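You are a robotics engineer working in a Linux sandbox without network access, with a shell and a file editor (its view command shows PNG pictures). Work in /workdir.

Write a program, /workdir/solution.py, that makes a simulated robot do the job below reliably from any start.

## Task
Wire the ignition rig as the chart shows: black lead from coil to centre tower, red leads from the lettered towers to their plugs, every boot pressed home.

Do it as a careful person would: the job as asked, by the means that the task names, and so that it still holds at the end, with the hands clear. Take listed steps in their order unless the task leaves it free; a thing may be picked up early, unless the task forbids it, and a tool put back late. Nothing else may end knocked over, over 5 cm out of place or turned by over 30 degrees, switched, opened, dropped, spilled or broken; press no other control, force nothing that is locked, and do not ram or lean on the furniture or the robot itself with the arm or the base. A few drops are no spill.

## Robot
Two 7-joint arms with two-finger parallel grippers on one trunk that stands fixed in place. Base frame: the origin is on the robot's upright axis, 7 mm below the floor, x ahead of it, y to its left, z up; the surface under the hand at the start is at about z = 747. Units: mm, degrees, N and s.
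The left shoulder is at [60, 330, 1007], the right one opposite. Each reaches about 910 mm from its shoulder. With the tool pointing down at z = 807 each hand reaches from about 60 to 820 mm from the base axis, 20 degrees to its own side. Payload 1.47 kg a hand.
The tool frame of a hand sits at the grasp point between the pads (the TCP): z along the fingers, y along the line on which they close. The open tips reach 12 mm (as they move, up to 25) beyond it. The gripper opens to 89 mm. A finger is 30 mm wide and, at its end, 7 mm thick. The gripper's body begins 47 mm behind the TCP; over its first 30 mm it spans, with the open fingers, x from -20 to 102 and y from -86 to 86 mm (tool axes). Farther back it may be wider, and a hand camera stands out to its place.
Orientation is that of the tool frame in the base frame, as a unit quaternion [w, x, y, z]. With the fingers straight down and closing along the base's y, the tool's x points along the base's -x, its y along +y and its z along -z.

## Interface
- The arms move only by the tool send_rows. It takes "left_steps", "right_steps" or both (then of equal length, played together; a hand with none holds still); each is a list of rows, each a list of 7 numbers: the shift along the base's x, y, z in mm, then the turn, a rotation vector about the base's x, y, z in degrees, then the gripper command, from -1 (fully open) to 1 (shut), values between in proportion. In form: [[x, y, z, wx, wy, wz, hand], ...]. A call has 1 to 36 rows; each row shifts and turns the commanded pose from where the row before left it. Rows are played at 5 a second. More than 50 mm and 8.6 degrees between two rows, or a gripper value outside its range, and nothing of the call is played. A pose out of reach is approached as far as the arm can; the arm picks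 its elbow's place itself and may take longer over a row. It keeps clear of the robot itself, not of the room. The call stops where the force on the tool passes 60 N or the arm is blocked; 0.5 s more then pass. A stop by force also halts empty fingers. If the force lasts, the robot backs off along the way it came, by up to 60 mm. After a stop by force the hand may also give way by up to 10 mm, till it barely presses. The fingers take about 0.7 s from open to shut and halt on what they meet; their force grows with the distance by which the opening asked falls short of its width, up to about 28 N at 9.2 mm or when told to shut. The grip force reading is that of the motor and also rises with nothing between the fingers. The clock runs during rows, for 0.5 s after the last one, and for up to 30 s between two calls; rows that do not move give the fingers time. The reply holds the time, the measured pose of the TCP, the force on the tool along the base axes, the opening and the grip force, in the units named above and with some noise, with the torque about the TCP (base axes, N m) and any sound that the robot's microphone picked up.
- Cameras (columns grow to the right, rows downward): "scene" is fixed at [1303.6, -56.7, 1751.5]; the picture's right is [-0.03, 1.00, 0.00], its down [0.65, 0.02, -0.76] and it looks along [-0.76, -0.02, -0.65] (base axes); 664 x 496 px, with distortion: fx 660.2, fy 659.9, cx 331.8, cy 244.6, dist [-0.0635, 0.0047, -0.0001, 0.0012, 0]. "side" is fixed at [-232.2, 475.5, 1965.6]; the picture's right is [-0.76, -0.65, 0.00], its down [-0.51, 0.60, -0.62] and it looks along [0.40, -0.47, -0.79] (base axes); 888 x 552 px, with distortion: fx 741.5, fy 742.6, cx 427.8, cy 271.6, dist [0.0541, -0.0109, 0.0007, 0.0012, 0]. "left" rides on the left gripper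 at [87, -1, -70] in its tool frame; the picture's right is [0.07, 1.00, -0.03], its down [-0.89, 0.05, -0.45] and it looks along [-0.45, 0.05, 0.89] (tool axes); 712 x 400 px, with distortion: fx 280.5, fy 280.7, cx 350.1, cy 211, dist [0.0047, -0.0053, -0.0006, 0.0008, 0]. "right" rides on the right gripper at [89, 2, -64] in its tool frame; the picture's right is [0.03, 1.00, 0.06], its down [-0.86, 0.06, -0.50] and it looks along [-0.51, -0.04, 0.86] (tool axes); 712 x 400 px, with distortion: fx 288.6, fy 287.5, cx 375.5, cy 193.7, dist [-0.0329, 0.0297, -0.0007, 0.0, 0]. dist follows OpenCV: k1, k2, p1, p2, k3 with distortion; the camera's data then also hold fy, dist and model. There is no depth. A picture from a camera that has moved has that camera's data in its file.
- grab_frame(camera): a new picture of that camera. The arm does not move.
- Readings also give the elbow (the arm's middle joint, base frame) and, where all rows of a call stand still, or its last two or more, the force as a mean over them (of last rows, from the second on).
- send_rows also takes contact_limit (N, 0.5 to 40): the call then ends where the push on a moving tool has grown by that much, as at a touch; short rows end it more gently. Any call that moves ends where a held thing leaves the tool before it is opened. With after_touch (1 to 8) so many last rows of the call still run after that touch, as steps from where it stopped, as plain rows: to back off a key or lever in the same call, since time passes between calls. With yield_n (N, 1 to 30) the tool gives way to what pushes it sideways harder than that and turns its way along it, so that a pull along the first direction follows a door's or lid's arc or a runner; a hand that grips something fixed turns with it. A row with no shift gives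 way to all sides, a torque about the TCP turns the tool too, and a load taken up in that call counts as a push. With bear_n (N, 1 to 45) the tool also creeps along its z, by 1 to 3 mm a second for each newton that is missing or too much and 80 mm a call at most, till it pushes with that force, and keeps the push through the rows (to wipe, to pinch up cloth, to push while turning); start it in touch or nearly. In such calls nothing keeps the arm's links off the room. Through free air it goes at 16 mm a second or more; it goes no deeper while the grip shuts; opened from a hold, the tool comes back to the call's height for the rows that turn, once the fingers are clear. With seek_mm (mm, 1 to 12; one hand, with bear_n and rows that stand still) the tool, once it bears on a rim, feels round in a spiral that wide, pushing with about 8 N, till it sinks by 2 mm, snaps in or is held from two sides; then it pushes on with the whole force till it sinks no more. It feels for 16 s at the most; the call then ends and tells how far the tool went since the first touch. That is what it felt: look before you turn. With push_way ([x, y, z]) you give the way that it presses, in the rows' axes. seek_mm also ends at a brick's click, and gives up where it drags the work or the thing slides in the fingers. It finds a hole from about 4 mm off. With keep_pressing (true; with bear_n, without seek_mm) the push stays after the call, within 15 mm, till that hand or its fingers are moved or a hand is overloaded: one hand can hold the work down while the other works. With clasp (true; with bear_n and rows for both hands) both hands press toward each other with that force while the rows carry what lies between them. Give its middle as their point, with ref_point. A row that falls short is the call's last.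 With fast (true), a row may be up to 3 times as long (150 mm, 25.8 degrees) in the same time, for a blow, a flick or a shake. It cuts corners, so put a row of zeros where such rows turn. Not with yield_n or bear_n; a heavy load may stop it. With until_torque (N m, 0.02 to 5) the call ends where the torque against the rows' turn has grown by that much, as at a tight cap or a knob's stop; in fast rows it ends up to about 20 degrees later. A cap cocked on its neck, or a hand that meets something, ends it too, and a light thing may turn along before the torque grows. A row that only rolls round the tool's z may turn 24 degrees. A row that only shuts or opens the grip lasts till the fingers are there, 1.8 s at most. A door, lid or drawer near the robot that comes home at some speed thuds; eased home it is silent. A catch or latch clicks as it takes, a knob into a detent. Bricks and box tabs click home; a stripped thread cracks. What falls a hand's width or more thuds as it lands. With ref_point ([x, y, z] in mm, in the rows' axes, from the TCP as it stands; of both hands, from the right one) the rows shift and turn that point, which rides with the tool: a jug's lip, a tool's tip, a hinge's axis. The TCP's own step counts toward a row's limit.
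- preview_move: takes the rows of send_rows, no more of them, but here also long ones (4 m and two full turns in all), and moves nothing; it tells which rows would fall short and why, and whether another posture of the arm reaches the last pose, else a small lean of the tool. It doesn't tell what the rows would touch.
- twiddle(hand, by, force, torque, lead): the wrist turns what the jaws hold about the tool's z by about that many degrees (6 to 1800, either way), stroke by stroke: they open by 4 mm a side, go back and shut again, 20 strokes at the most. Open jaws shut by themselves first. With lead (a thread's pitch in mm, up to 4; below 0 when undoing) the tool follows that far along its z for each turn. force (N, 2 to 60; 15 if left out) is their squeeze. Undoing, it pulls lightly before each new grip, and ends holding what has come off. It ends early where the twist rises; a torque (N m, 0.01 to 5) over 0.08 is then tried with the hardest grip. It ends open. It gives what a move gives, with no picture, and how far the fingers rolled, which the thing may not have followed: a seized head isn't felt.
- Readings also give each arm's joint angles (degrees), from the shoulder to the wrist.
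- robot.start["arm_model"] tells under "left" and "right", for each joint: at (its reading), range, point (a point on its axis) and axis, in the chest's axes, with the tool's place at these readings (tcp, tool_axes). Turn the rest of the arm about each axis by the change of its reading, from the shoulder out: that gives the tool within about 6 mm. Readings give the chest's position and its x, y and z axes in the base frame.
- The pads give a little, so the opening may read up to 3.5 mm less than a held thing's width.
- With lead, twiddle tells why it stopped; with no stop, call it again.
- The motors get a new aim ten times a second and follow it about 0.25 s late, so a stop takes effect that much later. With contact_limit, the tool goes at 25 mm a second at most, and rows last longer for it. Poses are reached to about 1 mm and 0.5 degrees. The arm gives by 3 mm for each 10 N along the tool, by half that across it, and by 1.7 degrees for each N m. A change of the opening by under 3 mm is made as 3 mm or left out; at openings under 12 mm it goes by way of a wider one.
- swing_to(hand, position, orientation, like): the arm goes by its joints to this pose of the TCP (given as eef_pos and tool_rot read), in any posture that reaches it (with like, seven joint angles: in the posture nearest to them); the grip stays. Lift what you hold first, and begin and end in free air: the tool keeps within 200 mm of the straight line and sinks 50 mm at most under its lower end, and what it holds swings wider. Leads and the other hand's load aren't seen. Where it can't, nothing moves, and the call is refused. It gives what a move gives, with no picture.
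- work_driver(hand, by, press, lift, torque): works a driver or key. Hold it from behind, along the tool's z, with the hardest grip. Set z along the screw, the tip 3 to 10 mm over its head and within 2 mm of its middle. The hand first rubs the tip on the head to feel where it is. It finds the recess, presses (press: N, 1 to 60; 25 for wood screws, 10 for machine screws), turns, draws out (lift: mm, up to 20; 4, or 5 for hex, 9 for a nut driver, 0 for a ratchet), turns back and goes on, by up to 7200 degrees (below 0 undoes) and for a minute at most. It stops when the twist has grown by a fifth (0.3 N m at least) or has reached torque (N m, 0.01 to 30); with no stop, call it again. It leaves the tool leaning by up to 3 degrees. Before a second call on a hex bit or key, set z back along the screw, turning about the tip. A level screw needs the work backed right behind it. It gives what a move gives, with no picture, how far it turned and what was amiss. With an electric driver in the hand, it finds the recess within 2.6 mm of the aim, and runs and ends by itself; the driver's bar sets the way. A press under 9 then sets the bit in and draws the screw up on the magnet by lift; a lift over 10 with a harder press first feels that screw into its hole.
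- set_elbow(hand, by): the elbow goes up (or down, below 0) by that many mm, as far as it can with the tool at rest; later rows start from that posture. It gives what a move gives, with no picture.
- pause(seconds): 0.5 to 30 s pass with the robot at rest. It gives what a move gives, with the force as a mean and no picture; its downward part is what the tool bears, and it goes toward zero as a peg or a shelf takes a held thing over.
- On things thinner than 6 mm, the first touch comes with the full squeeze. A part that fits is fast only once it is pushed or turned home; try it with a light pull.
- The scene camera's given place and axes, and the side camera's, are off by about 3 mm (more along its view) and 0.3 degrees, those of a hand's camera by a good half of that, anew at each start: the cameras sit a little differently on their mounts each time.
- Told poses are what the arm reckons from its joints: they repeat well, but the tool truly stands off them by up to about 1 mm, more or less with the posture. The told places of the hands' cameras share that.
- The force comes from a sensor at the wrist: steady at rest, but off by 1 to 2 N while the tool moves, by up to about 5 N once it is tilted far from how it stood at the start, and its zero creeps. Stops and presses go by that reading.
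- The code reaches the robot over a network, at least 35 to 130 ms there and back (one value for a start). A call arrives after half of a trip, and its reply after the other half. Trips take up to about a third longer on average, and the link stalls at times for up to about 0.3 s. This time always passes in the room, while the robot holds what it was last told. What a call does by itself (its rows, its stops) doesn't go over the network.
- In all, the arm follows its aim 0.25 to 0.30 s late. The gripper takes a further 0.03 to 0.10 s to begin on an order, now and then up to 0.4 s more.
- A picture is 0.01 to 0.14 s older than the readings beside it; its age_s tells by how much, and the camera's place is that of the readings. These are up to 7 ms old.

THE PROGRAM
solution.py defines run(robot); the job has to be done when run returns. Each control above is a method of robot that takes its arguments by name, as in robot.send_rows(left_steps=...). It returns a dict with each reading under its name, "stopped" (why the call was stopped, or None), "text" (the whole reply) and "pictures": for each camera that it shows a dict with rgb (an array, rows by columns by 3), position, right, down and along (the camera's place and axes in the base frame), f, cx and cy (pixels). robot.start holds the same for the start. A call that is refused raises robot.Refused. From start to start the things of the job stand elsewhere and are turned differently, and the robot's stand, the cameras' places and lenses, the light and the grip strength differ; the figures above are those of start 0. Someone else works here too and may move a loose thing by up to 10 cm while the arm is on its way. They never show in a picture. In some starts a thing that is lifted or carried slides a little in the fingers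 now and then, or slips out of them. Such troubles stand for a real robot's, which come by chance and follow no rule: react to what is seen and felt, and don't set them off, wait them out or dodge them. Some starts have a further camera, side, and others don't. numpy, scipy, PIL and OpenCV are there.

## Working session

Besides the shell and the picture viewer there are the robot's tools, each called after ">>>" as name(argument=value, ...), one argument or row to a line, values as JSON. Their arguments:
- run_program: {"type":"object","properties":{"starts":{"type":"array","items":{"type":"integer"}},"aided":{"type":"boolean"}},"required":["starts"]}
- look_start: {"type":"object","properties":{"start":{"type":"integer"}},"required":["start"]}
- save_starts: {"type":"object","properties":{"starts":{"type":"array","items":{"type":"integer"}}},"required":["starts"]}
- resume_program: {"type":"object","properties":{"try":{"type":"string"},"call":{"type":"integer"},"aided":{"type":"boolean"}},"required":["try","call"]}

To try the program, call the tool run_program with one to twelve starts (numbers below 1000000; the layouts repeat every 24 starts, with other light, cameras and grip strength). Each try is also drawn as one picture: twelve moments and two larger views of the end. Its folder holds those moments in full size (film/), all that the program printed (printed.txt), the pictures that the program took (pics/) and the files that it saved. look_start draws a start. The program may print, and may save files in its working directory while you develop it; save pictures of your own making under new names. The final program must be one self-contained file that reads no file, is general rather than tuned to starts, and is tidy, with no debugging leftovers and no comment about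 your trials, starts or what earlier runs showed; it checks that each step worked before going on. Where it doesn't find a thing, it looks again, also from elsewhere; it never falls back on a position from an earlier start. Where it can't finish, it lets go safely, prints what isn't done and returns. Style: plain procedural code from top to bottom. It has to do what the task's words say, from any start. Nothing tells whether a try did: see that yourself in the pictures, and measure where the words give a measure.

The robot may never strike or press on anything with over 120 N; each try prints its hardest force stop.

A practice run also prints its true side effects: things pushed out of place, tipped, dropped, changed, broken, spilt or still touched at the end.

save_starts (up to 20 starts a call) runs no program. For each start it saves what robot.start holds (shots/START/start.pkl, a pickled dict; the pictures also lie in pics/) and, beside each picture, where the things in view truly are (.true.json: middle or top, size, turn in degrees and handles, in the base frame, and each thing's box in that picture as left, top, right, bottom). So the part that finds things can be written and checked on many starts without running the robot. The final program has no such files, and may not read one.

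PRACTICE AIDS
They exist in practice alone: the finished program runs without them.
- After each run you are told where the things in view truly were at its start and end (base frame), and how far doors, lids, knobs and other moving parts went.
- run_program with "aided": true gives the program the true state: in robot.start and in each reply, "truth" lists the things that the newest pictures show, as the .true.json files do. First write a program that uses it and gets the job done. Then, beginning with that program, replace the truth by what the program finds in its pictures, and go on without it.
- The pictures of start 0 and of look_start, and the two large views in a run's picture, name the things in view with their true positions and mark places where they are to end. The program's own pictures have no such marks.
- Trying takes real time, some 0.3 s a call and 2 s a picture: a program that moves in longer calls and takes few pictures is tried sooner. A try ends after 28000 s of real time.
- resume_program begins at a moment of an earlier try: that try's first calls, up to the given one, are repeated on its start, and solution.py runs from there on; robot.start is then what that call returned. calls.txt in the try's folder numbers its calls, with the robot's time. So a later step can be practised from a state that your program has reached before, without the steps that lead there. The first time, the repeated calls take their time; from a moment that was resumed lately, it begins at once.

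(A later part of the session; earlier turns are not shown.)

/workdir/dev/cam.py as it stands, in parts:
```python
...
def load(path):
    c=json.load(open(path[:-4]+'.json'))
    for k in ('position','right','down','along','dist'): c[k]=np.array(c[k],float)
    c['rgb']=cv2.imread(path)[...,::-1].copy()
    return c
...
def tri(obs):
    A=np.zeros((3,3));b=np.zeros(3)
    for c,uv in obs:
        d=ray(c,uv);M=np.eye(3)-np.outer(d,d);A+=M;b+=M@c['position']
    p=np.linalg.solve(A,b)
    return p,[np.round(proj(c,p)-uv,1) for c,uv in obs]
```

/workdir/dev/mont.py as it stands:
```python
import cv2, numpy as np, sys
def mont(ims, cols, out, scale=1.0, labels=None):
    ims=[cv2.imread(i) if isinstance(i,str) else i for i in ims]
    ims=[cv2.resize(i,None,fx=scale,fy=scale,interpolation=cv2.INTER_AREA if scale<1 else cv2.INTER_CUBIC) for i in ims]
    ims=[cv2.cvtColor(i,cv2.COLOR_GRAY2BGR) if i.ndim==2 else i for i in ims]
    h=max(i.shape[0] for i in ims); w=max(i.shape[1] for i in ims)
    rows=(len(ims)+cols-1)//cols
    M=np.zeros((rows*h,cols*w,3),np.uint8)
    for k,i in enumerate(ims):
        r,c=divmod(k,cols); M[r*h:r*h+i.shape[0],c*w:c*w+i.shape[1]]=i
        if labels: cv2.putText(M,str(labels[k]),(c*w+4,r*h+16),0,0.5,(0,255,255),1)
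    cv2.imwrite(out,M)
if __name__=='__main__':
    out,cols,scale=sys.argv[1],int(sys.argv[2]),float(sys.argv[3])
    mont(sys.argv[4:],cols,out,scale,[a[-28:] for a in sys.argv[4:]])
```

```bash
cd /workdir; cat > dev/base.py <<'E'
import time, pickle
import numpy as np, cv2
from scipy.spatial.transform import Rotation as Rot
np.set_printoptions(precision=1,suppress=True,linewidth=200)
S={}
def unit(v):
    v=np.asarray(v,float); return v/np.linalg.norm(v)
def frame(z,x):
    z=unit(z); x=np.asarray(x,float); x=unit(x-z*(x@z)); return np.c_[x,np.cross(z,x),z]
def pose(h,r=None):
    r=r or S['last']; q=r[h+'_tool_rot']
    return np.array(r[h+'_eef_pos'],float),Rot.from_quat([q[1],q[2],q[3],q[0]]).as_matrix()
def init(robot):
    S['robot']=robot; S['last']=robot.start; S['grip']={'left':-1,'right':-1}
def rows_to(p0,R0,p,R,g,step=45,ang=8,n=None):
    rv=Rot.from_matrix(R@R0.T).as_rotvec(degrees=True); d=np.asarray(p)-p0
    n=n or int(max(1,np.ceil(np.linalg.norm(d)/step),np.ceil(np.linalg.norm(rv)/ang)))
    return [[*map(float,d/n),*map(float,rv/n),float(g)]]*n
def send(h,rows,**k):
    for i in range(0,len(rows),36):
        r=S['robot'].send_rows(**{h+'_steps':rows[i:i+36]},**k); S['last']=r
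        if r['stopped']: print('STOP',h,r['stopped']); break
    return r
def move(h,p,R=None,g=None,step=45,ang=8,**k):
    p0,R0=pose(h)
    if R is None: R=R0
    if g is not None: S['grip'][h]=g
    r=send(h,rows_to(p0,R0,p,R,S['grip'][h],step,ang),**k)
    p1,R1=pose(h)
    print('move',h,np.asarray(p,float),'err',p1-p,np.round(np.degrees(Rot.from_matrix(R1@R.T).magnitude()),2),'F',r[h+'_force'],'w',r[h+'_grip_width'],'q',r[h+'_joint angles'],'t',r['clock'],list(r.get('pictures',{})))
    return r
def grip(h,g,n=1):
    S['grip'][h]=g
    r=send(h,[[0,0,0,0,0,0,g]]*n); print('grip',h,g,r[h+'_grip_width'],r[h+'_grasp_force'],r[h+'_force']); return r
def shot(c):
    r=S['robot'].grab_frame(camera=c); return r['pictures'][c]
def camin(h):
    st=S['robot'].start
    if h not in st.get('pictures',{}):
        c=shot(h); p,R=pose(h)
    else: c=st['pictures'][h]; p,R=pose(h,st)
    return R.T@(c['position']-p),R.T@np.c_[c['right'],c['down'],c['along']]
def lookpose(h,target,dirn,dist,down):
    t,Rc=camin(h); a=unit(dirn); d=np.asarray(down,float); d=unit(d-a*(d@a))
    R=np.c_[np.cross(d,a),d,a]@Rc.T
    return np.asarray(target)-a*dist-R@t,R
E
cat dev/base.py > solution.py; cat >> solution.py <<'E'
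def run(robot):
    init(robot)
    t=time.time()
    for h,tg,d,dist in [('left',[622,60,840],[0.05,0,-1],210),('left',[622,20,850],[0.5,0,-1],170),('left',[622,80,850],[1,0,-0.5],190),('left',[626,142,845],[0.6,0,-1],160),('left',[620,80,845],[0.6,-0.5,-0.6],200)]:
        p,R=lookpose(h,tg,d,dist,[1,0,1])
        r=move(h,p,R); print(time.time()-t); shot(h); print(time.time()-t)
    print(r['text']); print(r.keys()); print(r.get('truth'))
    move('left',[400,250,1050],frame([0,0,-1],[-1,0,0]))
    for h,tg,d,dist in [('right',[590,-185,785],[0.05,0,-1],210),('right',[590,-130,785],[0.7,0,-1],170),('right',[590,-240,785],[0.7,0,-1],170),('right',[590,-240,785],[0.3,0.8,-0.7],180)]:
        p,R=lookpose(h,tg,d,dist,[1,0,1])
        r=move(h,p,R); shot(h)
    r=robot.grab_frame(camera='scene'); print(r.keys(),r['text'])
    r=robot.preview_move(right_steps=[[900,0,0,0,0,0,-1]]); print(r)
    for g in (-0.5,0,0.3,0.5,1):
        grip('right',g); shot('right')
E
```

```text
(no output)
```

>>> run_program(
  starts=[2],
  aided=true,
)

```text
start 2: the program ran to its end; ended at 24 s after 31 calls; force stops 0; side effects: none; picture: runs/003_start2/film.png
truly, at the start (base frame, mm): black ignition lead middle [521.0, 42.0, 739.0]; black lead boot middle [508.0, 186.0, 743.0], turned 0.0 degrees; black lead boot middle [508.0, -98.0, 743.0], turned -23.0 degrees; red ignition lead middle [334.0, -38.0, 739.0]; red lead boot middle [349.0, 217.0, 743.0], turned -5.0 degrees; red lead boot middle [298.0, -290.0, 743.0], turned -13.0 degrees; red ignition lead middle [369.0, -49.0, 739.0]; red lead boot middle [379.0, 205.0, 743.0], turned 1.0 degrees; red lead boot middle [332.0, -301.0, 743.0], turned -6.0 degrees; red ignition lead middle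 [398.0, -118.0, 739.0]; red lead boot middle [409.0, 138.0, 743.0], turned -3.0 degrees; red lead boot middle [382.0, -373.0, 743.0], turned -3.0 degrees; red ignition lead middle [427.0, -133.0, 739.0]; red lead boot middle [486.0, 112.0, 743.0], turned -26.0 degrees; red lead boot middle [437.0, -383.0, 743.0], turned 20.0 degrees; wiring chart middle [871.0, -241.0, 873.0], turned -98.0 degrees
truly, at the end (base frame, mm): black ignition lead middle [521.0, 42.0, 739.0]; black lead boot middle [508.0, 186.0, 743.0], turned 0.0 degrees; black lead boot middle [508.0, -98.0, 743.0], turned -23.0 degrees; red ignition lead middle [334.0, -38.0, 739.0]; red lead boot middle [349.0, 217.0, 743.0], turned -5.0 degrees; red lead boot middle [298.0, -290.0, 743.0], turned -13.0 degrees; red ignition lead middle [369.0, -49.0, 739.0]; red lead boot middle [379.0, 205.0, 743.0], turned 1.0 degrees; red lead boot middle [332.0, -301.0, 743.0], turned -6.0 degrees; red ignition lead middle [398.0, -118.0, 739.0]; red lead boot middle [409.0, 138.0, 743.0], turned -3.0 degrees; red lead boot middle [382.0, -373.0, 743.0], turned -3.0 degrees; red ignition lead middle [427.0, -133.0, 739.0]; red lead boot middle [486.0, 112.0, 743.0], turned -26.0 degrees; red lead boot middle [437.0, -383.0, 743.0], turned 20.0 degrees; wiring chart middle [871.0, -241.0, 873.0], turned -98.0 degrees
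0, 743.0], 'size': [17.0, 17.0, 45.0], 'yaw': 0.0, 'tilt': 89, 'foot_top_z': [732.0, 754.0]}, {'name': 'black lead boot', 'centre': [508.0, -98.0, 743.0], 'size': [17.0, 17.0, 45.0], 'yaw': -23.0, 'tilt': 90, 'foot_top_z': [731.0, 755.0]}, {'name': 'red ignition lead', 'centre': [334.0, -38.0, 739.0], 'corners': [[347.0, 196.0, 743.0], [303.0, -270.0, 743.0], [303.0, -270.0, 743.0], [347.0, 196.0, 743.0]], 'top_z': 743.0}, {'name': 'red lead boot', 'centre': [349.0, 217.0, 743.0], 'size': [17.0, 17.0, 45.0], 'yaw': -5.0, 'tilt': 90, 'foot_top_z': [731.0, 754.0]}, {'name': 'red lead boot', 'centre': [298.0, -290.0, 743.0], 'size': [17.0, 17.0, 45.0], 'yaw': -13.0, 'tilt': 90, 'foot_top_z': [731.0, 754.0]}, {'name': 'red ignition lead', 'centre': [369.0, -49.0, 739.0], 'corners': [[334.0, -280.0, 743.0], [334.0, -280.0, 743.0], [379.0, 184.0, 743.0], [379.0, 184.0, 743.0]], 'top_z': 743.0}, {'name': 'red lead boot', 'centre': [379.0, 205.0, 743.0], 'size': [17.0, 17.0, 45.0], 'yaw': 1.0, 'tilt': 90, 'foot_top_z': [731.0, 754.0]}, {'name': 'red lead boot', 'centre': [332.0, -301.0, 743.0], 'size': [17.0, 17.0, 45.0], 'yaw': -6.0, 'tilt': 90, 'foot_top_z': [731.0, 754.0]}, {'name': 'red ignition lead', 'centre': [398.0, -118.0, 739.0], 'corners': [[408.0, 117.0, 743.0], [383.0, -352.0, 743.0], [383.0, -352.0, 743.0], [408.0, 117.0, 743.0]], 'top_z': 743.0}, {'name': 'red lead boot', 'centre': [409.0, 138.0, 743.0], 'size': [17.0, 17.0, 45.0], 'yaw': -3.0, 'tilt': 90, 'foot_top_z': [731.0, 754.0]}, {'name': 'red lead boot', 'centre': [382.0, -373.0, 743.0], 'size': [17.0, 17.0, 45.0], 'yaw': -3.0, 'tilt': 90, 'foot_top_z': [731.0, 754.0]}, {'name': 'red ignition lead', 'centre': [427.0, -133.0, 739.0], 'corners': [[430.0, -364.0, 743.0], [430.0, -364.0, 743.0], [477.0, 94.0,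 743.0], [477.0, 94.0, 743.0]], 'top_z': 743.0}, {'name': 'red lead boot', 'centre': [486.0, 112.0, 743.0], 'size': [17.0, 17.0, 45.0], 'yaw': -26.0, 'tilt': 90, 'foot_top_z': [731.0, 754.0]}, {'name': 'red lead boot', 'centre': [437.0, -383.0, 743.0], 'size': [17.0, 17.0, 45.0], 'yaw': 20.0, 'tilt': 90, 'foot_top_z': [731.0, 754.0]}, {'name': 'wiring chart', 'centre': [871.0, -241.0, 873.0], 'size': [438.0, 201.0, 277.0], 'yaw': -98.0, 'tilt': 0, 'foot_top_z': [735.0, 1012.0]}], 'pictures': {}}
grip right -0.5 67.6 0.9 [0.4, -1.6, 2.8]
grip right 0 44.7 0.0 [0.2, 0.1, 0.0]
grip right 0.3 30.7 0.1 [0.1, 0.1, 0.1]
grip right 0.5 21.5 0.0 [0.1, 0.1, -0.1]
grip right 1 0.0 20.4 [0.1, 0.0, 0.0]
```

```bash
cd /workdir; ls runs/003_start2 runs/003_start2/pics; cut -c1-700 runs/003_start2/printed.txt; cat runs/003_start2/calls.txt | head -20
```

```text
runs/003_start2:
calls.txt
film
film.png
pics
printed.txt
solution.py

runs/003_start2/pics:
000_left.json
000_left.png
000_right.json
000_right.png
000_scene.json
000_scene.png
000_side.json
000_side.png
002_left.json
002_left.png
004_left.json
004_left.png
007_left.json
007_left.png
009_left.json
009_left.png
011_left.json
011_left.png
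015_right.json
015_right.png
017_right.json
017_right.png
020_right.json
020_right.png
022_right.json
022_right.png
023_scene.json
023_scene.png
026_right.json
026_right.png
028_right.json
028_right.png
030_right.json
030_right.png
032_right.json
032_right.png
035_right.json
035_right.png
move left [664.8  52.3 952.1] err [-51.1  23.2  16.6] 5.28 F [-0.3, -0.6, 0.2] w 88.7 q [23.6, 59.5, -8.3, 24.4, 13.7, 114.1, -160.2] t 2.0 []
1.412351131439209
2.027812957763672
move left [634.   12.3 934. ] err [-0.3 -0.8 -0.2] 0.33 F [0.3, 0.1, 0.0] w 88.7 q [35.3, 41.3, -10.1, 63.7, 6.2, 76.0, -156.6] t 3.5 []
2.9045557975769043
3.472374200820923
move left [563.3  72.3 933.4] err [0.6 0.3 0.1] 0.48 F [1.0, 0.6, -0.2] w 88.7 q [54.9, 6.3, -26.5, 127.4, -45.9, 20.3, -112.9] t 5.3 []
4.361423015594482
5.2921998500823975
move left [636.7 134.3 921.1] err [0.6 0.5 0.6] 0.49 F [-0.1, 0.1, -0.2] w 88.7 q [33.3, 27.5, -17.4, 89.8, 7.0, 60.6, -168.2] t 7.2 []
6.279483318328857
6.7942328453063965
move left [590.6 124.  942.7] err [-0.1 -0.8 -0.6] 0.21 F [1.3, 0.4, 0.4] w 88.7 q [-55.7, 30.6, 77.3, 120.0, -15.0, 31.7, -175.5] t 9.1 []
7.722356557846069
8.432248592376709
clock: 9.1
left_eef_pos: [590.5, 123.2, 942.1]
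left_tool_rot: [0.159, 0.174, 0.95, -0.204]
left_force: [1.3, 0.4, 0.4]
left_moment: [-0.02, 0.17, -0.09]
left_grip_width: 88.7
left_grasp_force: 0.1
left_joint angles: [-55.7, 30.6, 77.3, 120.0, -15.0, 31.7, -175.5]
left_elbow: [192.0, 432.8, 1253.1]
right_eef_pos: [548.2, -338.0, 1023.4]
right_tool_rot: [0.0, 0.0, 1.0, -0.001]
right_force: [0.0, 0.0, 0.2]
right_moment: [0.02, 0.0, 0.0]
right_grip_width: 88.7
right_grasp_force: 0.1
right_joint angles: [106.0, -48.1, -77.7, 101.9, -46.7, 91.1, -147.0]
right_elbow: [166.9, -517.9, 1211.0]
left joints allow a turn about the tool's z of: [30.0, -360.0]
chest position: [-0.1, -0.1, 1007.0]
chest axes: [[1.0, 0.0001, 0.0], [-0.0001, 1.0, -0.0001], [0.0, 0.0001, 1.0]]
dict_keys(['stopped', 'text', 'clock', 'left_eef_pos', 'left_tool_rot', 'left_force', 'left_moment', 'left_grip_width', 'left_grasp_force', 'left_joint angles', 'left_elbow', 'right_eef_pos', 'right_tool_rot', 'right_force', 'right_moment', 'right_grip_width', 'right_grasp_force', 'right_joint angles', 'right_elbow', "left joints allow a turn about the tool's z of", 'chest position', 'chest axes', 'truth', 'pictures'])
[{'name': 'black ignition lead', 'centre': [521.0, 42.0, 739.0], 'corners': [[509.0, 166.0, 743.0], [516.0, -80.0, 743.0], [516.0, -80.0, 743.0], [509.0, 166.0, 743.0]], 'top_z': 743.0}, {'name': 'black lead boot', 'centre': [508.0, 186.0, 743.0], 'size': [17.0, 17.0, 45.0], 'yaw': 0.0, 'tilt': 89, 'foot_top_z': [732.0, 754.0]}, {'name': 'black lead boot', 'centre': [508.0, -98.0, 743.0], 'size': [17.0, 17.0, 45.0], 'yaw': -23.0, 'tilt': 90, 'foot_top_z': [731.0, 755.0]}, {'name': 'red ignition lead', 'centre': [334.0, -38.0, 739.0], 'corners': [[347.0, 196.0, 743.0], [303.0, -270.0, 743.0], [303.0, -270.0, 743.0], [347.0, 196.0, 743.0]], 'top_z':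 743.0}, {'name': 'red lead boot', 'centre': 
move left [ 400.  250. 1050.] err [-0.3 -0.6  0.3] 0.56 F [0.0, -0.4, -0.4] w 88.7 q [-107.9, 39.2, 136.9, 126.6, -25.8, 84.2, -141.1] t 11.0 []
move right [ 616.6 -179.1  890.6] err [-3.  -5.2  4. ] 0.87 F [0.3, -0.2, 0.0] w 88.7 q [176.2, -74.8, -105.2, 27.4, -51.9, 124.4, -151.9] t 13.0 []
move right [ 579.3 -124.1  855.8] err [-0.7  0.8  0.9] 0.34 F [-0.1, 0.2, 0.0] w 88.7 q [141.2, -69.9, -92.0, 99.9, -68.4, 82.6, -122.1] t 14.7 []
move right [ 579.3 -234.1  855.8] err [ 0.2 -1.2 -0.6] 0.18 F [0.0, -0.1, -0.2] w 88.7 q [125.0, -70.8, -89.4, 106.6, -68.8, 83.5, -131.3] t 16.3 []
move right [ 592.3 -283.7  853. ] err [-1.   0.8  1.9] 2.42 F [2.1, -1.4, 3.4] w 89.9 q [132.6, -115.7, -53.0, 86.7, -83.6, 118.6, -175.7] t 18.4 []
dict_keys(['stopped', 'text', 'taken', 'truth', 'pictures']) taken
{'stopped': None, 'text': 'right hand would fall short: row 1 (row 1: joint 2, 7 at its end (1 is at the shoulder); short by 898.0 mm and 0.0 degrees; no clear posture reaches the last pose from here)', 'right hand would fall short': 'row 1 (row 1: joint 2, 7 at its end (1 is at the shoulder); short by 898.0 mm and 0.0 degrees; no clear posture reaches the last pose from here)', 'truth': [{'name': 'black ignition lead', 'centre': [521.0, 42.0, 739.0], 'corners': [[509.0, 166.0, 743.0], [516.0, -80.0, 743.0], [516.0, -80.0, 743.0], [509.0, 166.0, 743.0]], 'top_z': 743.0}, {'name': 'black lead boot', 'centre': [508.0, 186.0, 743.0], 'size': [17.0, 17.0, 45.0], 'yaw': 0.0, 'tilt': 89, 'foot_top
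grip right -0.5 67.6 0.9 [0.4, -1.6, 2.8]
grip right 0 44.7 0.0 [0.2, 0.1, 0.0]
grip right 0.3 30.7 0.1 [0.1, 0.1, 0.1]
grip right 0.5 21.5 0.0 [0.1, 0.1, -0.1]
grip right 1 0.0 20.4 [0.1, 0.0, 0.0]
1 2.0 s send_rows
2 2.1 s grab_frame
3 3.5 s send_rows
4 3.6 s grab_frame
5 5.3 s send_rows
6 5.4 s grab_frame
7 7.2 s send_rows
8 7.3 s grab_frame
9 9.1 s send_rows
10 9.2 s grab_frame
11 11.0 s send_rows
12 13.0 s send_rows
13 13.1 s grab_frame
14 14.7 s send_rows
15 14.8 s grab_frame
16 16.3 s send_rows
17 16.4 s grab_frame
18 18.4 s send_rows
19 18.5 s grab_frame
20 18.6 s grab_frame
```

```bash
cd /workdir; P=runs/003_start2/pics; python3 dev/mont.py v/a.png 2 1.4 $P/{002,004,007,009,011}_left.png $P/015_right.png;  python3 dev/mont.py v/b.png 2 1.4 $P/{017,020,022,032,035}_right.png $P/023_scene.png
```

```text
(no output)
```

View /workdir/v/a.png

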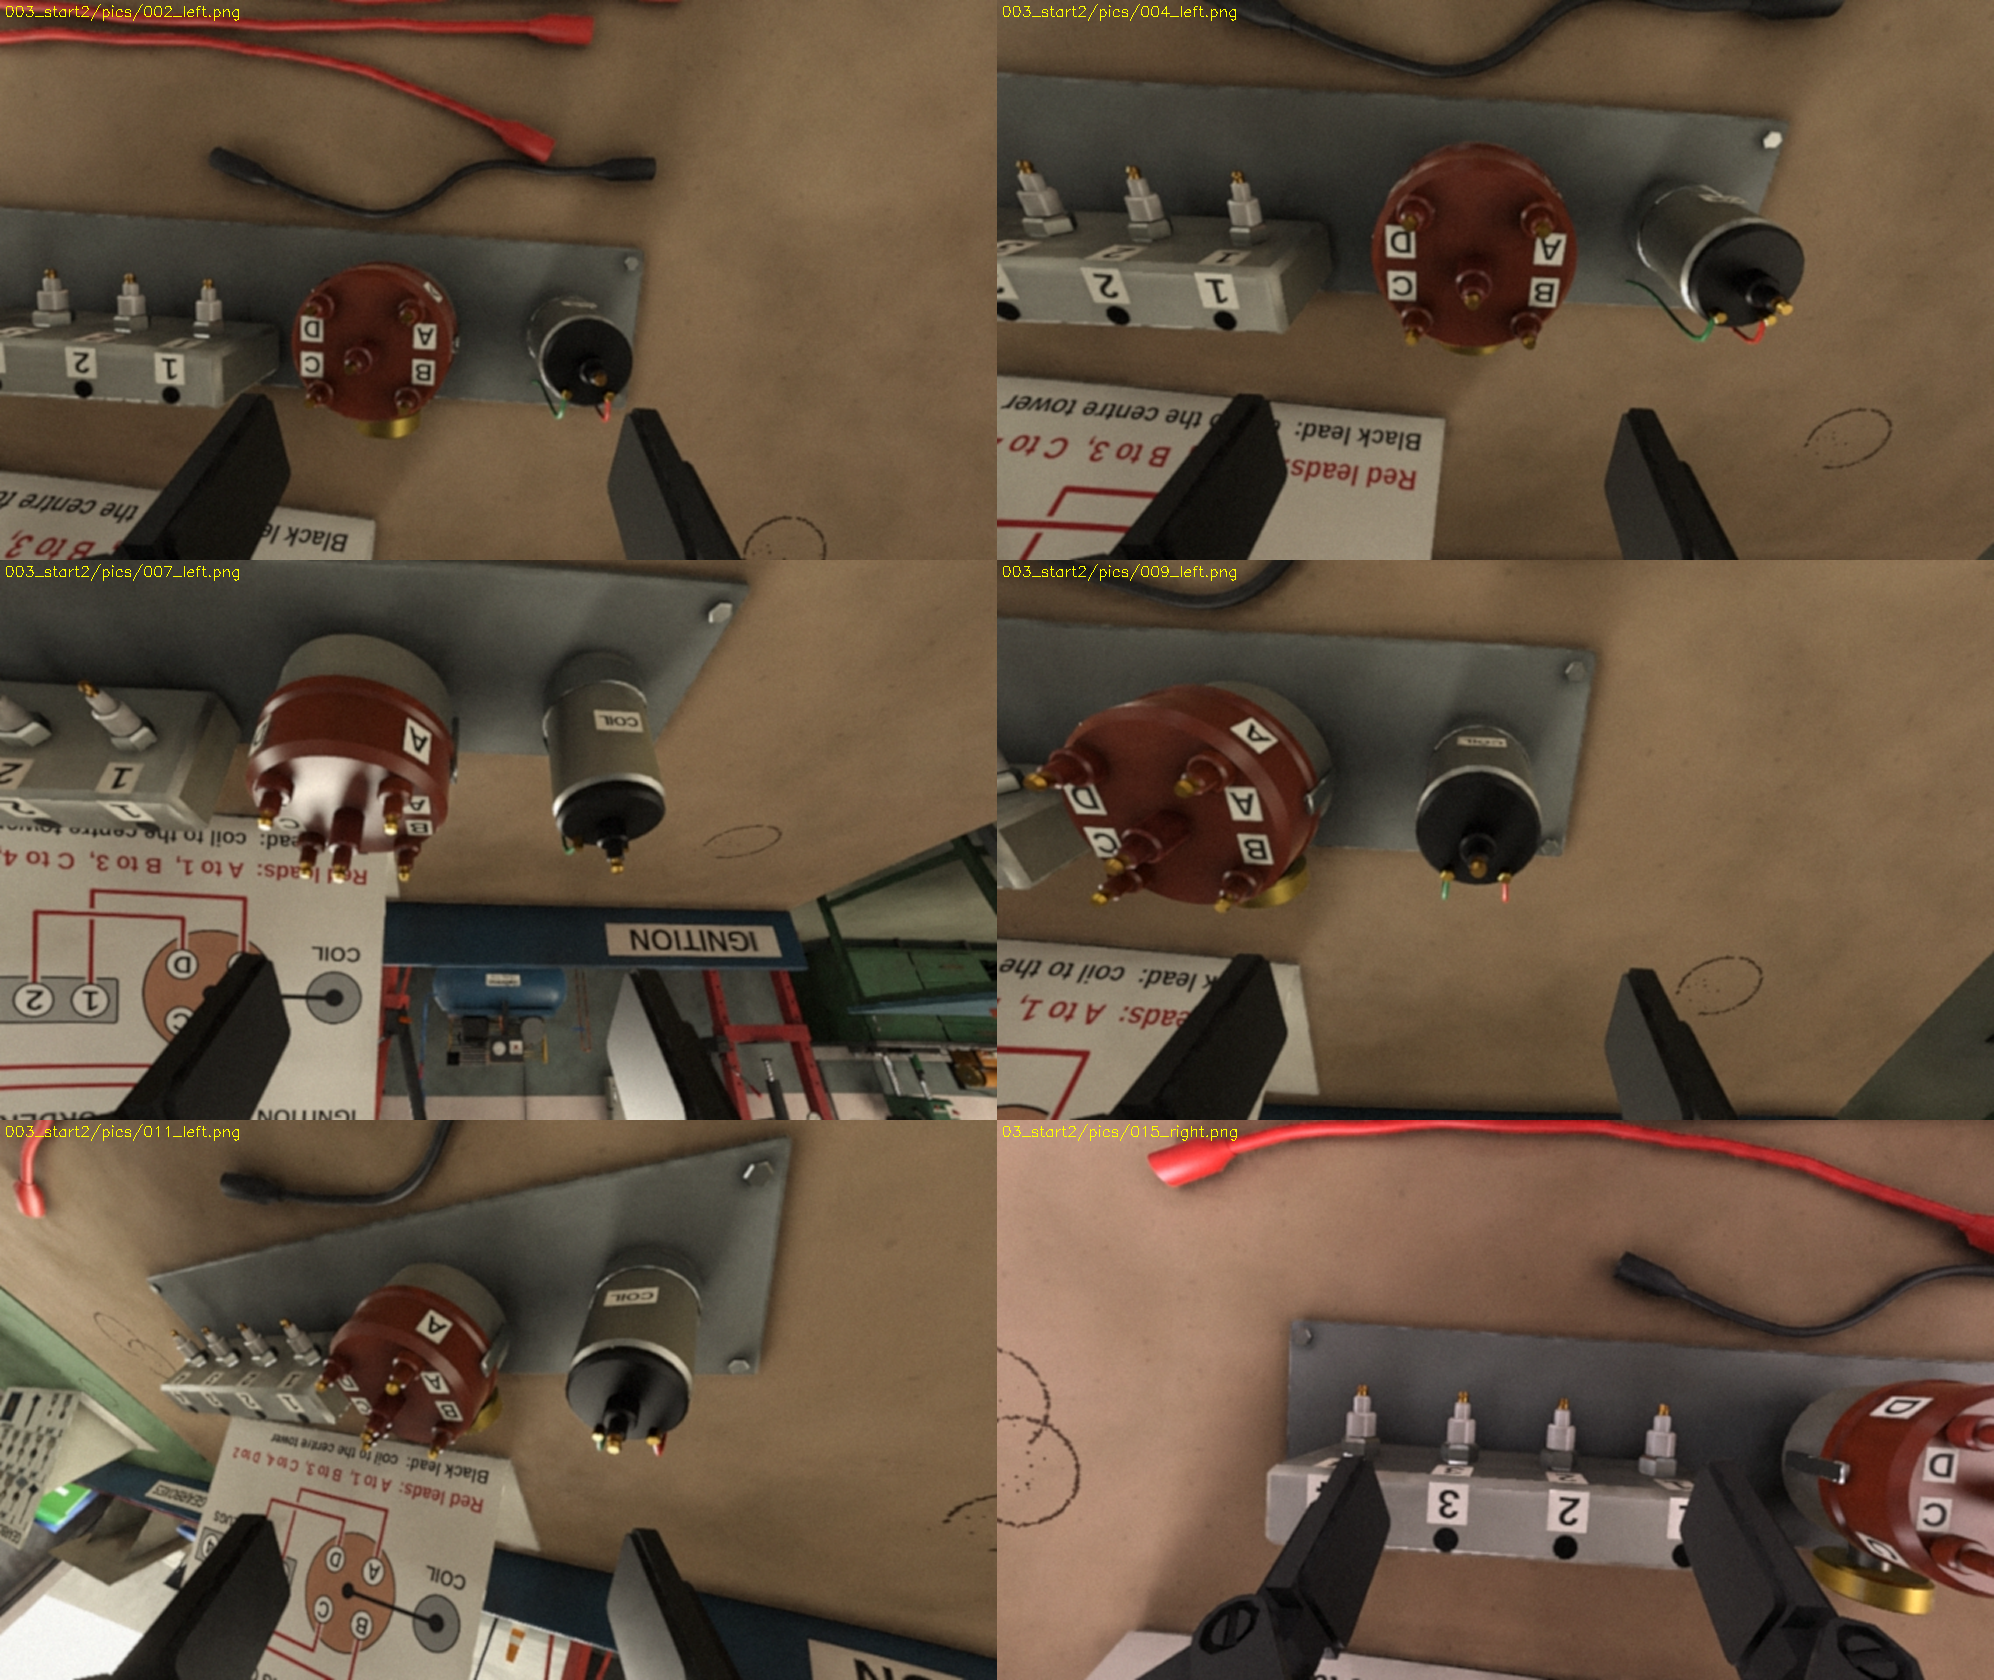

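View /workdir/v/b.png

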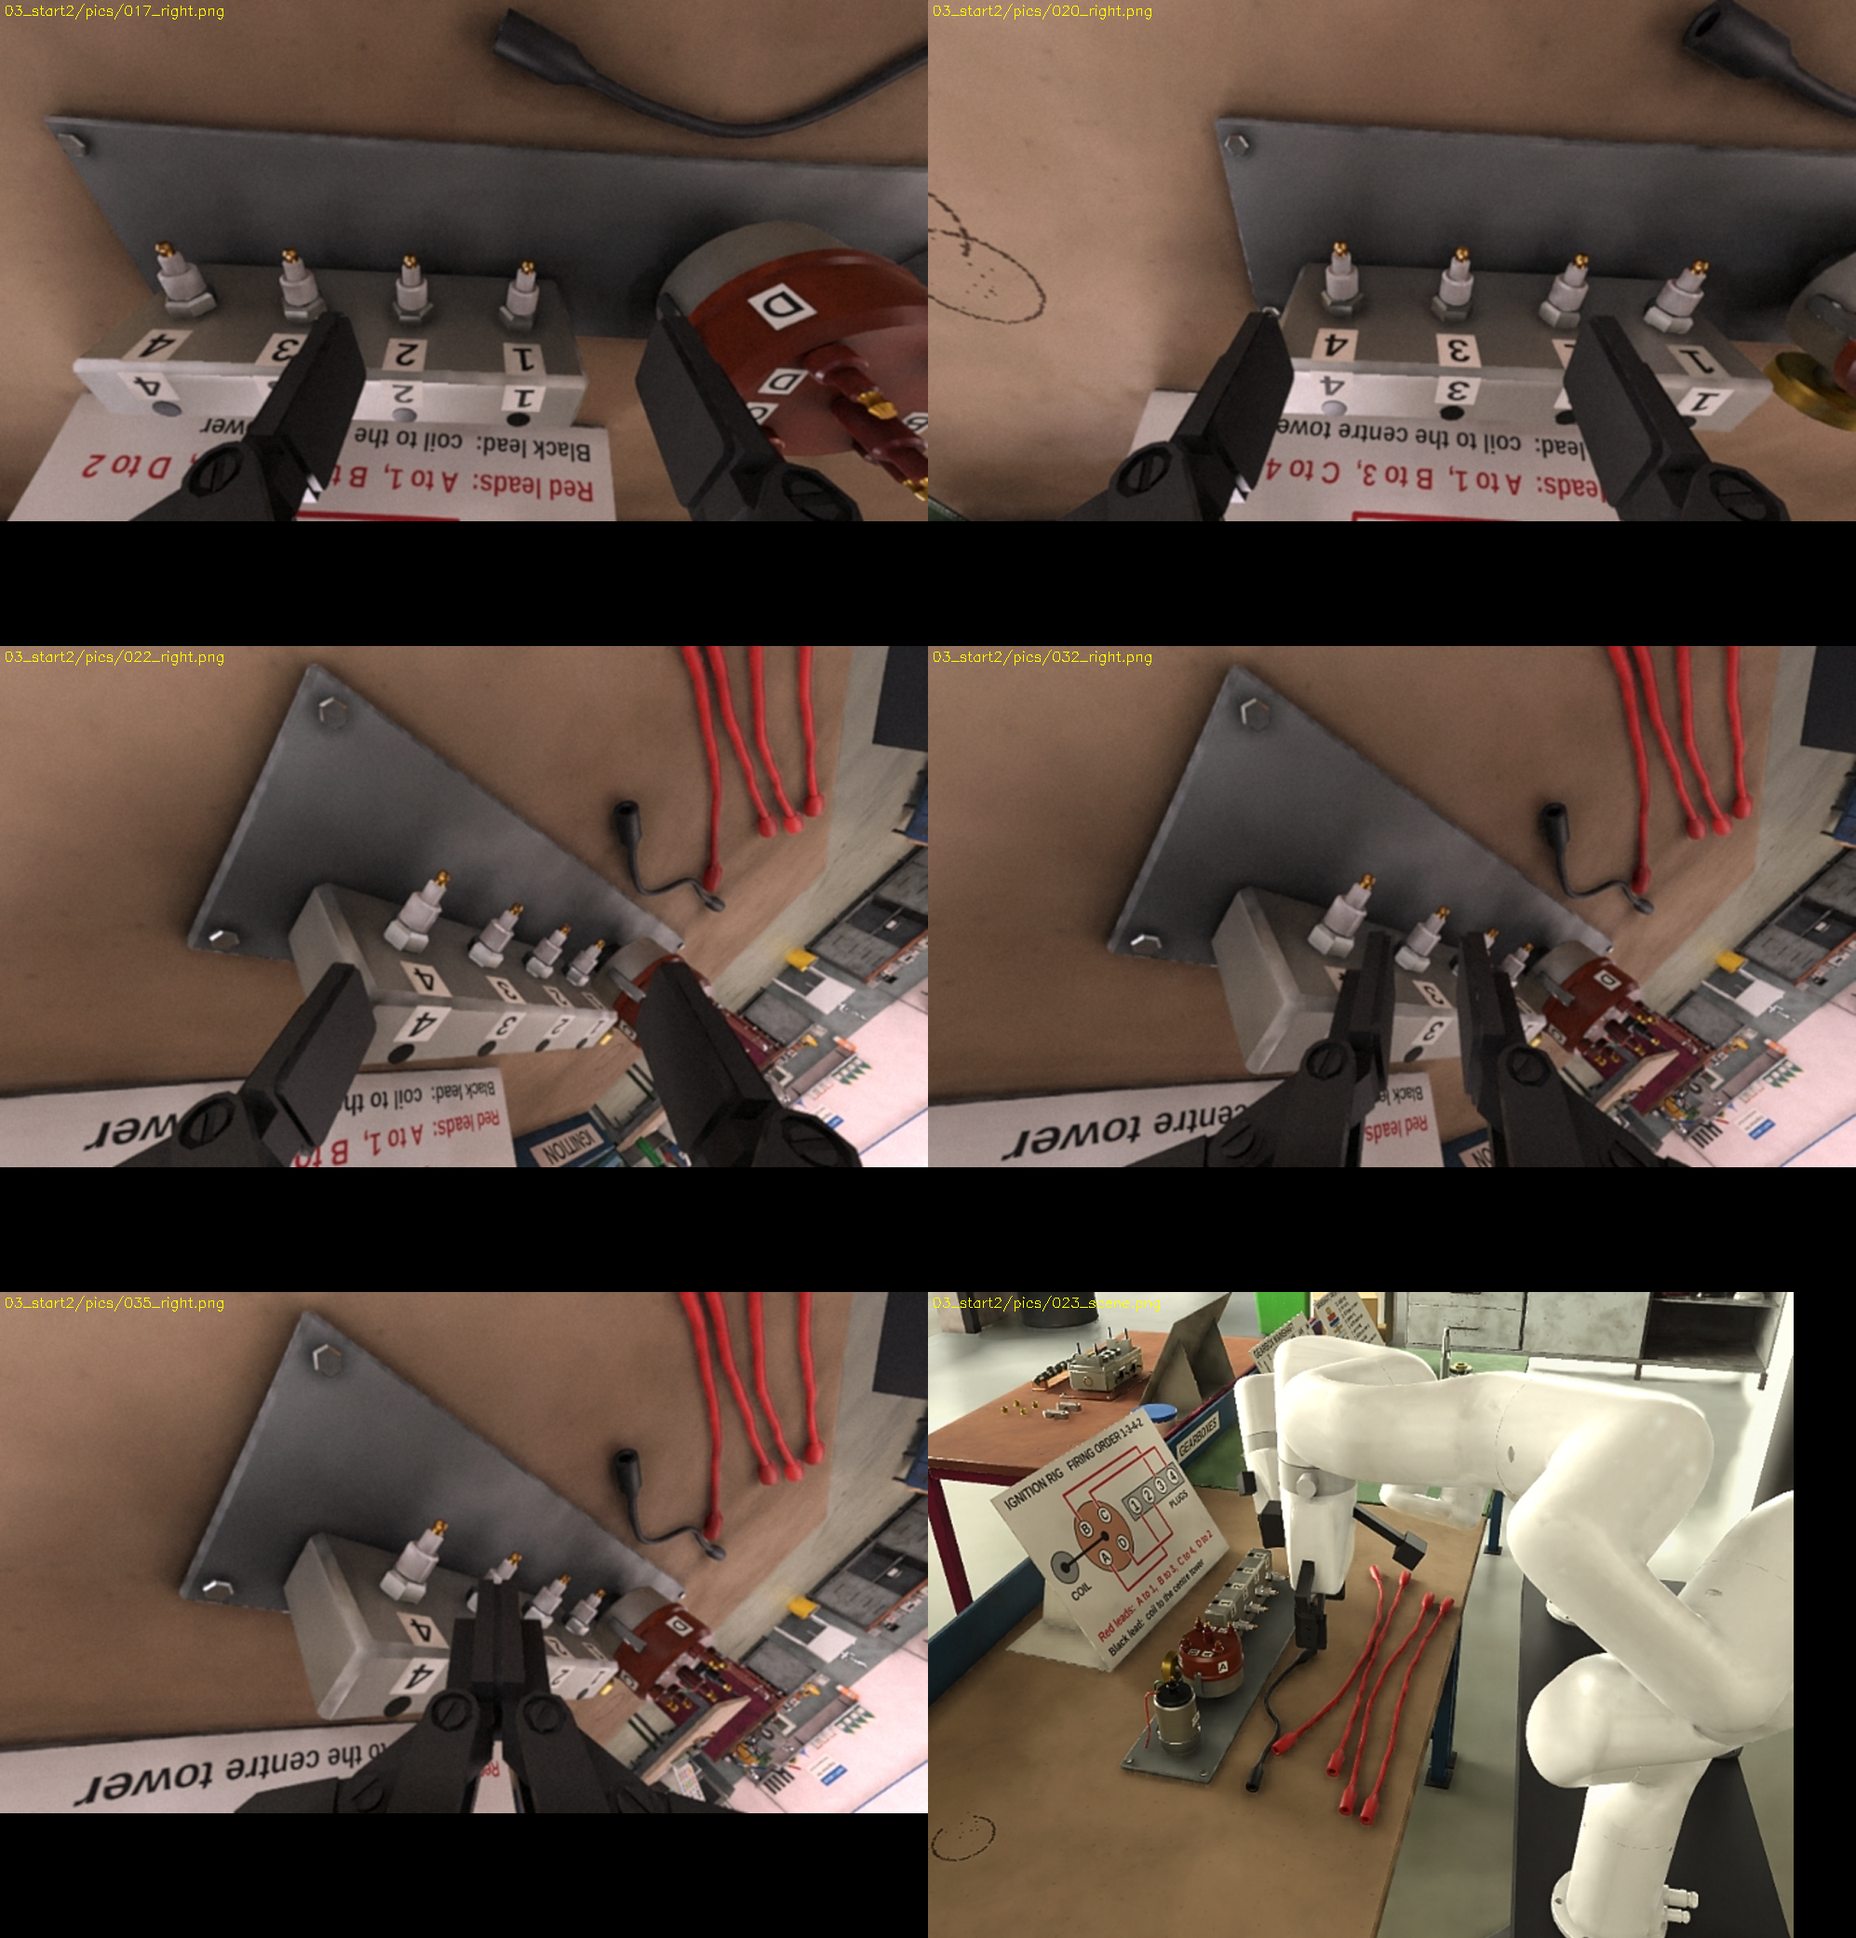

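```bash
cd /workdir/dev; python3 - <<'E'
from cam import *
np.set_printoptions(precision=1,suppress=True,linewidth=200)
P='../runs/003_start2/pics/'
c={n:load(P+f'{n:03d}_left.png') for n in (2,4,7,9,11)}
c.update({n:load(P+f'{n:03d}_right.png') for n in (15,17,20,22)})
off={2:(0,0),4:(997,0),7:(0,560),9:(997,560),11:(0,1120),15:(997,1120)}
def a(n,u,v): return c[n],((u-off[n][0]+.5)/1.4-.5,(v-off[n][1]+.5)/1.4-.5)
k=1994/1877
offb={17:(0,0),20:(997,0),22:(0,694)}
def b(n,u,v): return c[n],((u*k-offb[n][0]+.5)/1.4-.5,(v*k-offb[n][1]+.5)/1.4-.5)
print('coil',tri([a(2,599,379),a(4,1785,308),a(7,616,868),a(9,1478,868),a(11,613,1447)]))
print('A',tri([a(2,408,318),a(4,1545,229),a(7,390,827),a(9,1184,787),a(11,393,1388)]))
print('B',tri([a(4,1529,342),a(7,404,876),a(9,1221,906),a(11,433,1455)]))
print('C',tri([a(4,1411,339),a(7,305,874),a(9,1098,901)]))
print('D',tri([a(4,1410,221),a(7,264,824),a(9,1034,780),a(11,319,1388)]))
print('M',tri([a(4,1472,299),a(7,338,875),a(9,1112,866)]))
print('p1',tri([a(4,1237,176),a(7,84,687),a(15,1663,1408),b(17,534,270),b(20,1721,270)]))
print('p1',tri([a(15,1663,1408),b(17,534,270),b(20,1721,270),b(22,609,953)]))
print('p2',tri([a(15,1564,1402),b(17,414,264),b(20,1600,263),b(22,573,937)]))
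print('p3',tri([a(15,1463,1395),b(17,292,257),b(20,1479,256),b(22,525,917)]))
print('p4',tri([a(15,1362,1389),b(17,165,250),b(20,1355,251),b(22,450,885)]))
print('p4base',tri([a(15,1361,1448),b(20,1357,308),b(22,409,948)]))
print('p3base',tri([a(15,1460,1455),b(20,1469,313),b(22,489,967)]))
print('bolt',tri([a(15,1303,1336),b(17,72,145),b(20,1250,145),b(22,336,721)]))
print('bolt',tri([a(2,632,263),a(4,1772,139),a(7,722,611),a(9,1576,669),a(11,1759-997,1173)]))
print('bolt',tri([a(9,1553,848),a(11,738,1366)]))
print('corner',tri([a(15,1291,1321),b(17,48,119),b(20,1230,120),b(22,317,673)]))
print('dot3',tri([a(15,1445,1539),b(20,1468,417),b(22,492,1060)]))
print('dot1',tri([a(2,171,395),a(4,1225,320),b(17,523,424)]))
print('lab1',tri([a(2,169,367),a(4,1218,290),b(17,527,402)]))
print('labA',tri([a(2,425,336),a(4,1549,248),a(9,1243,803),a(11,433,1383)]))
print('labB',tri([a(2,423,372),a(4,1544,292),a(9,1256,849),a(11,449,1411)]))
print('labC',tri([a(2,312,364),a(4,1402,286)]))
print('labD',tri([a(2,312,329),a(4,1401,241),a(9,1085,799)]))
from mont import mont
def crop(n,u,v,r=60): return c[n]['rgb'][max(v-r,0):v+r,max(u-r,0):u+r,::-1].copy()
mont([crop(7,240,180),crop(9,130,190),crop(9,345,190),crop(22,320,205),crop(15,300,220),crop(20,630,50)],3,'../v/a.png',5)
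E
```

```text
coil (array([626.4, 140.4, 858.3]), [array([-0.5,  0.2]), array([-1.4, -0.5]), array([1.9, 0.9]), array([-0.3,  0.8]), array([-0.2, -1. ])])
A (array([595.2,  42.6, 854.6]), [array([-1., -1.]), array([0. , 1.1]), array([1.2, 0. ]), array([0.4, 0.4]), array([-0.1, -0.2])])
B (array([645. ,  38.8, 854.6]), [array([0.1, 0.9]), array([0. , 0.2]), array([ 0.6, -0.5]), array([-0.4, -0.4])])
C (array([642.5, -10.7, 854.7]), [array([0.4, 0.1]), array([-0.3, -0.1]), array([-0.1,  0.1])])
D (array([591.4,  -6.6, 855.8]), [array([0.6, 1.1]), array([0. , 0.3]), array([-1.6,  0.2]), array([ 0.1, -1.1])])
M (array([618.3,  15.5, 865.7]), [array([0.2, 1. ]), array([-0.4,  0.4]), array([ 0.6, -1.3])])
p1 (array([ 586.4, -104.9,  788. ]), [array([ 1.6, -0.4]), array([1.3, 2.7]), array([-0.1, -1.5]), array([-1.3,  0. ]), array([-0.6, -0.3])])
p1 (array([ 586.9, -104. ,  786.7]), [array([ 0.4, -1. ]), array([-0. , -0.5]), array([-0.8, -0.8]), array([-0.4,  1.4])])
p2 (array([ 583.7, -158.7,  785.7]), [array([-0.4, -1. ]), array([ 0.8, -1. ]), array([-0.8, -0.8]), array([-0.2,  2. ])])
p3 (array([ 580. , -213.7,  785.9]), [array([ 0.2, -0.9]), array([ 0.2, -0.4]), array([-0.5, -0.4]), array([-0.5,  1.4])])
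p4 (array([ 577. , -269.2,  785.3]), [array([ 0.5, -0.6]), array([-0.1,  0.2]), array([-0.6, -1.4]), array([-0.6,  2. ])])
p4base (array([ 610.7, -271.2,  785. ]), [array([-0.4,  0.6]), array([ 0., -1.]), array([0.4, 0.4])])
p3base (array([ 614.1, -215.6,  785.7]), [array([0.3, 0.1]), array([-0.5, -0.3]), array([0.2, 0.2])])
bolt (array([ 543.4, -322. ,  744.4]), [array([ 0. , -0.4]), array([ 0.6, -0.2]), array([-0.4,  0.4]), array([-0.1,  0.5])])
bolt (array([575.2, 193.5, 744.2]), [array([-0.9, -0.1]), array([0.5, 0.1]), array([ 1.9, -1.2]), array([0.8, 1.6]), array([-1.8,  0. ])])
bolt (array([682.6, 187.1, 746.9]), [array([-1.1, -1. ]), array([1.4, 1. ])])
corner (array([ 533.2, -331.4,  738.7]), [array([ 1.2, -0. ]), array([-1. , -0.7]), array([-1.3,  0.1]), array([-0.3,  1.1])])
dot3 (array([ 646.2, -217.9,  823. ]), [array([ 0.9, -0.5]), array([-0.8,  0.1]), array([-0. ,  0.5])])
dot1 (array([ 650.7, -109.1,  825. ]), [array([ 0., -1.]), array([1. , 0.4]), array([-0.7,  0.8])])
lab1 (array([ 633.5, -108.2,  824.9]), [array([ 0.4, -0.4]), array([ 0.2, -0.1]), array([-0.4,  0.7])])
labA (array([609.9,  48.3, 835.1]), [array([-0.8, -0.5]), array([0.8, 0.5]), array([-0.3,  0.2]), array([ 0.6, -0.2])])
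labB (array([631.2,  47.1, 834.5]), [array([-0.2, -0.3]), array([0.2, 0.3]), array([-0.2,  0.1]), array([ 0.3, -0.1])])
labC (array([628.1, -16.9, 833. ]), [array([-0.1,  0.1]), array([ 0.1, -0.2])])
labD (array([606.9, -15.2, 834.2]), [array([-0.1, -0.2]), array([0.2, 1. ]), array([-0.1, -0.9])])
```

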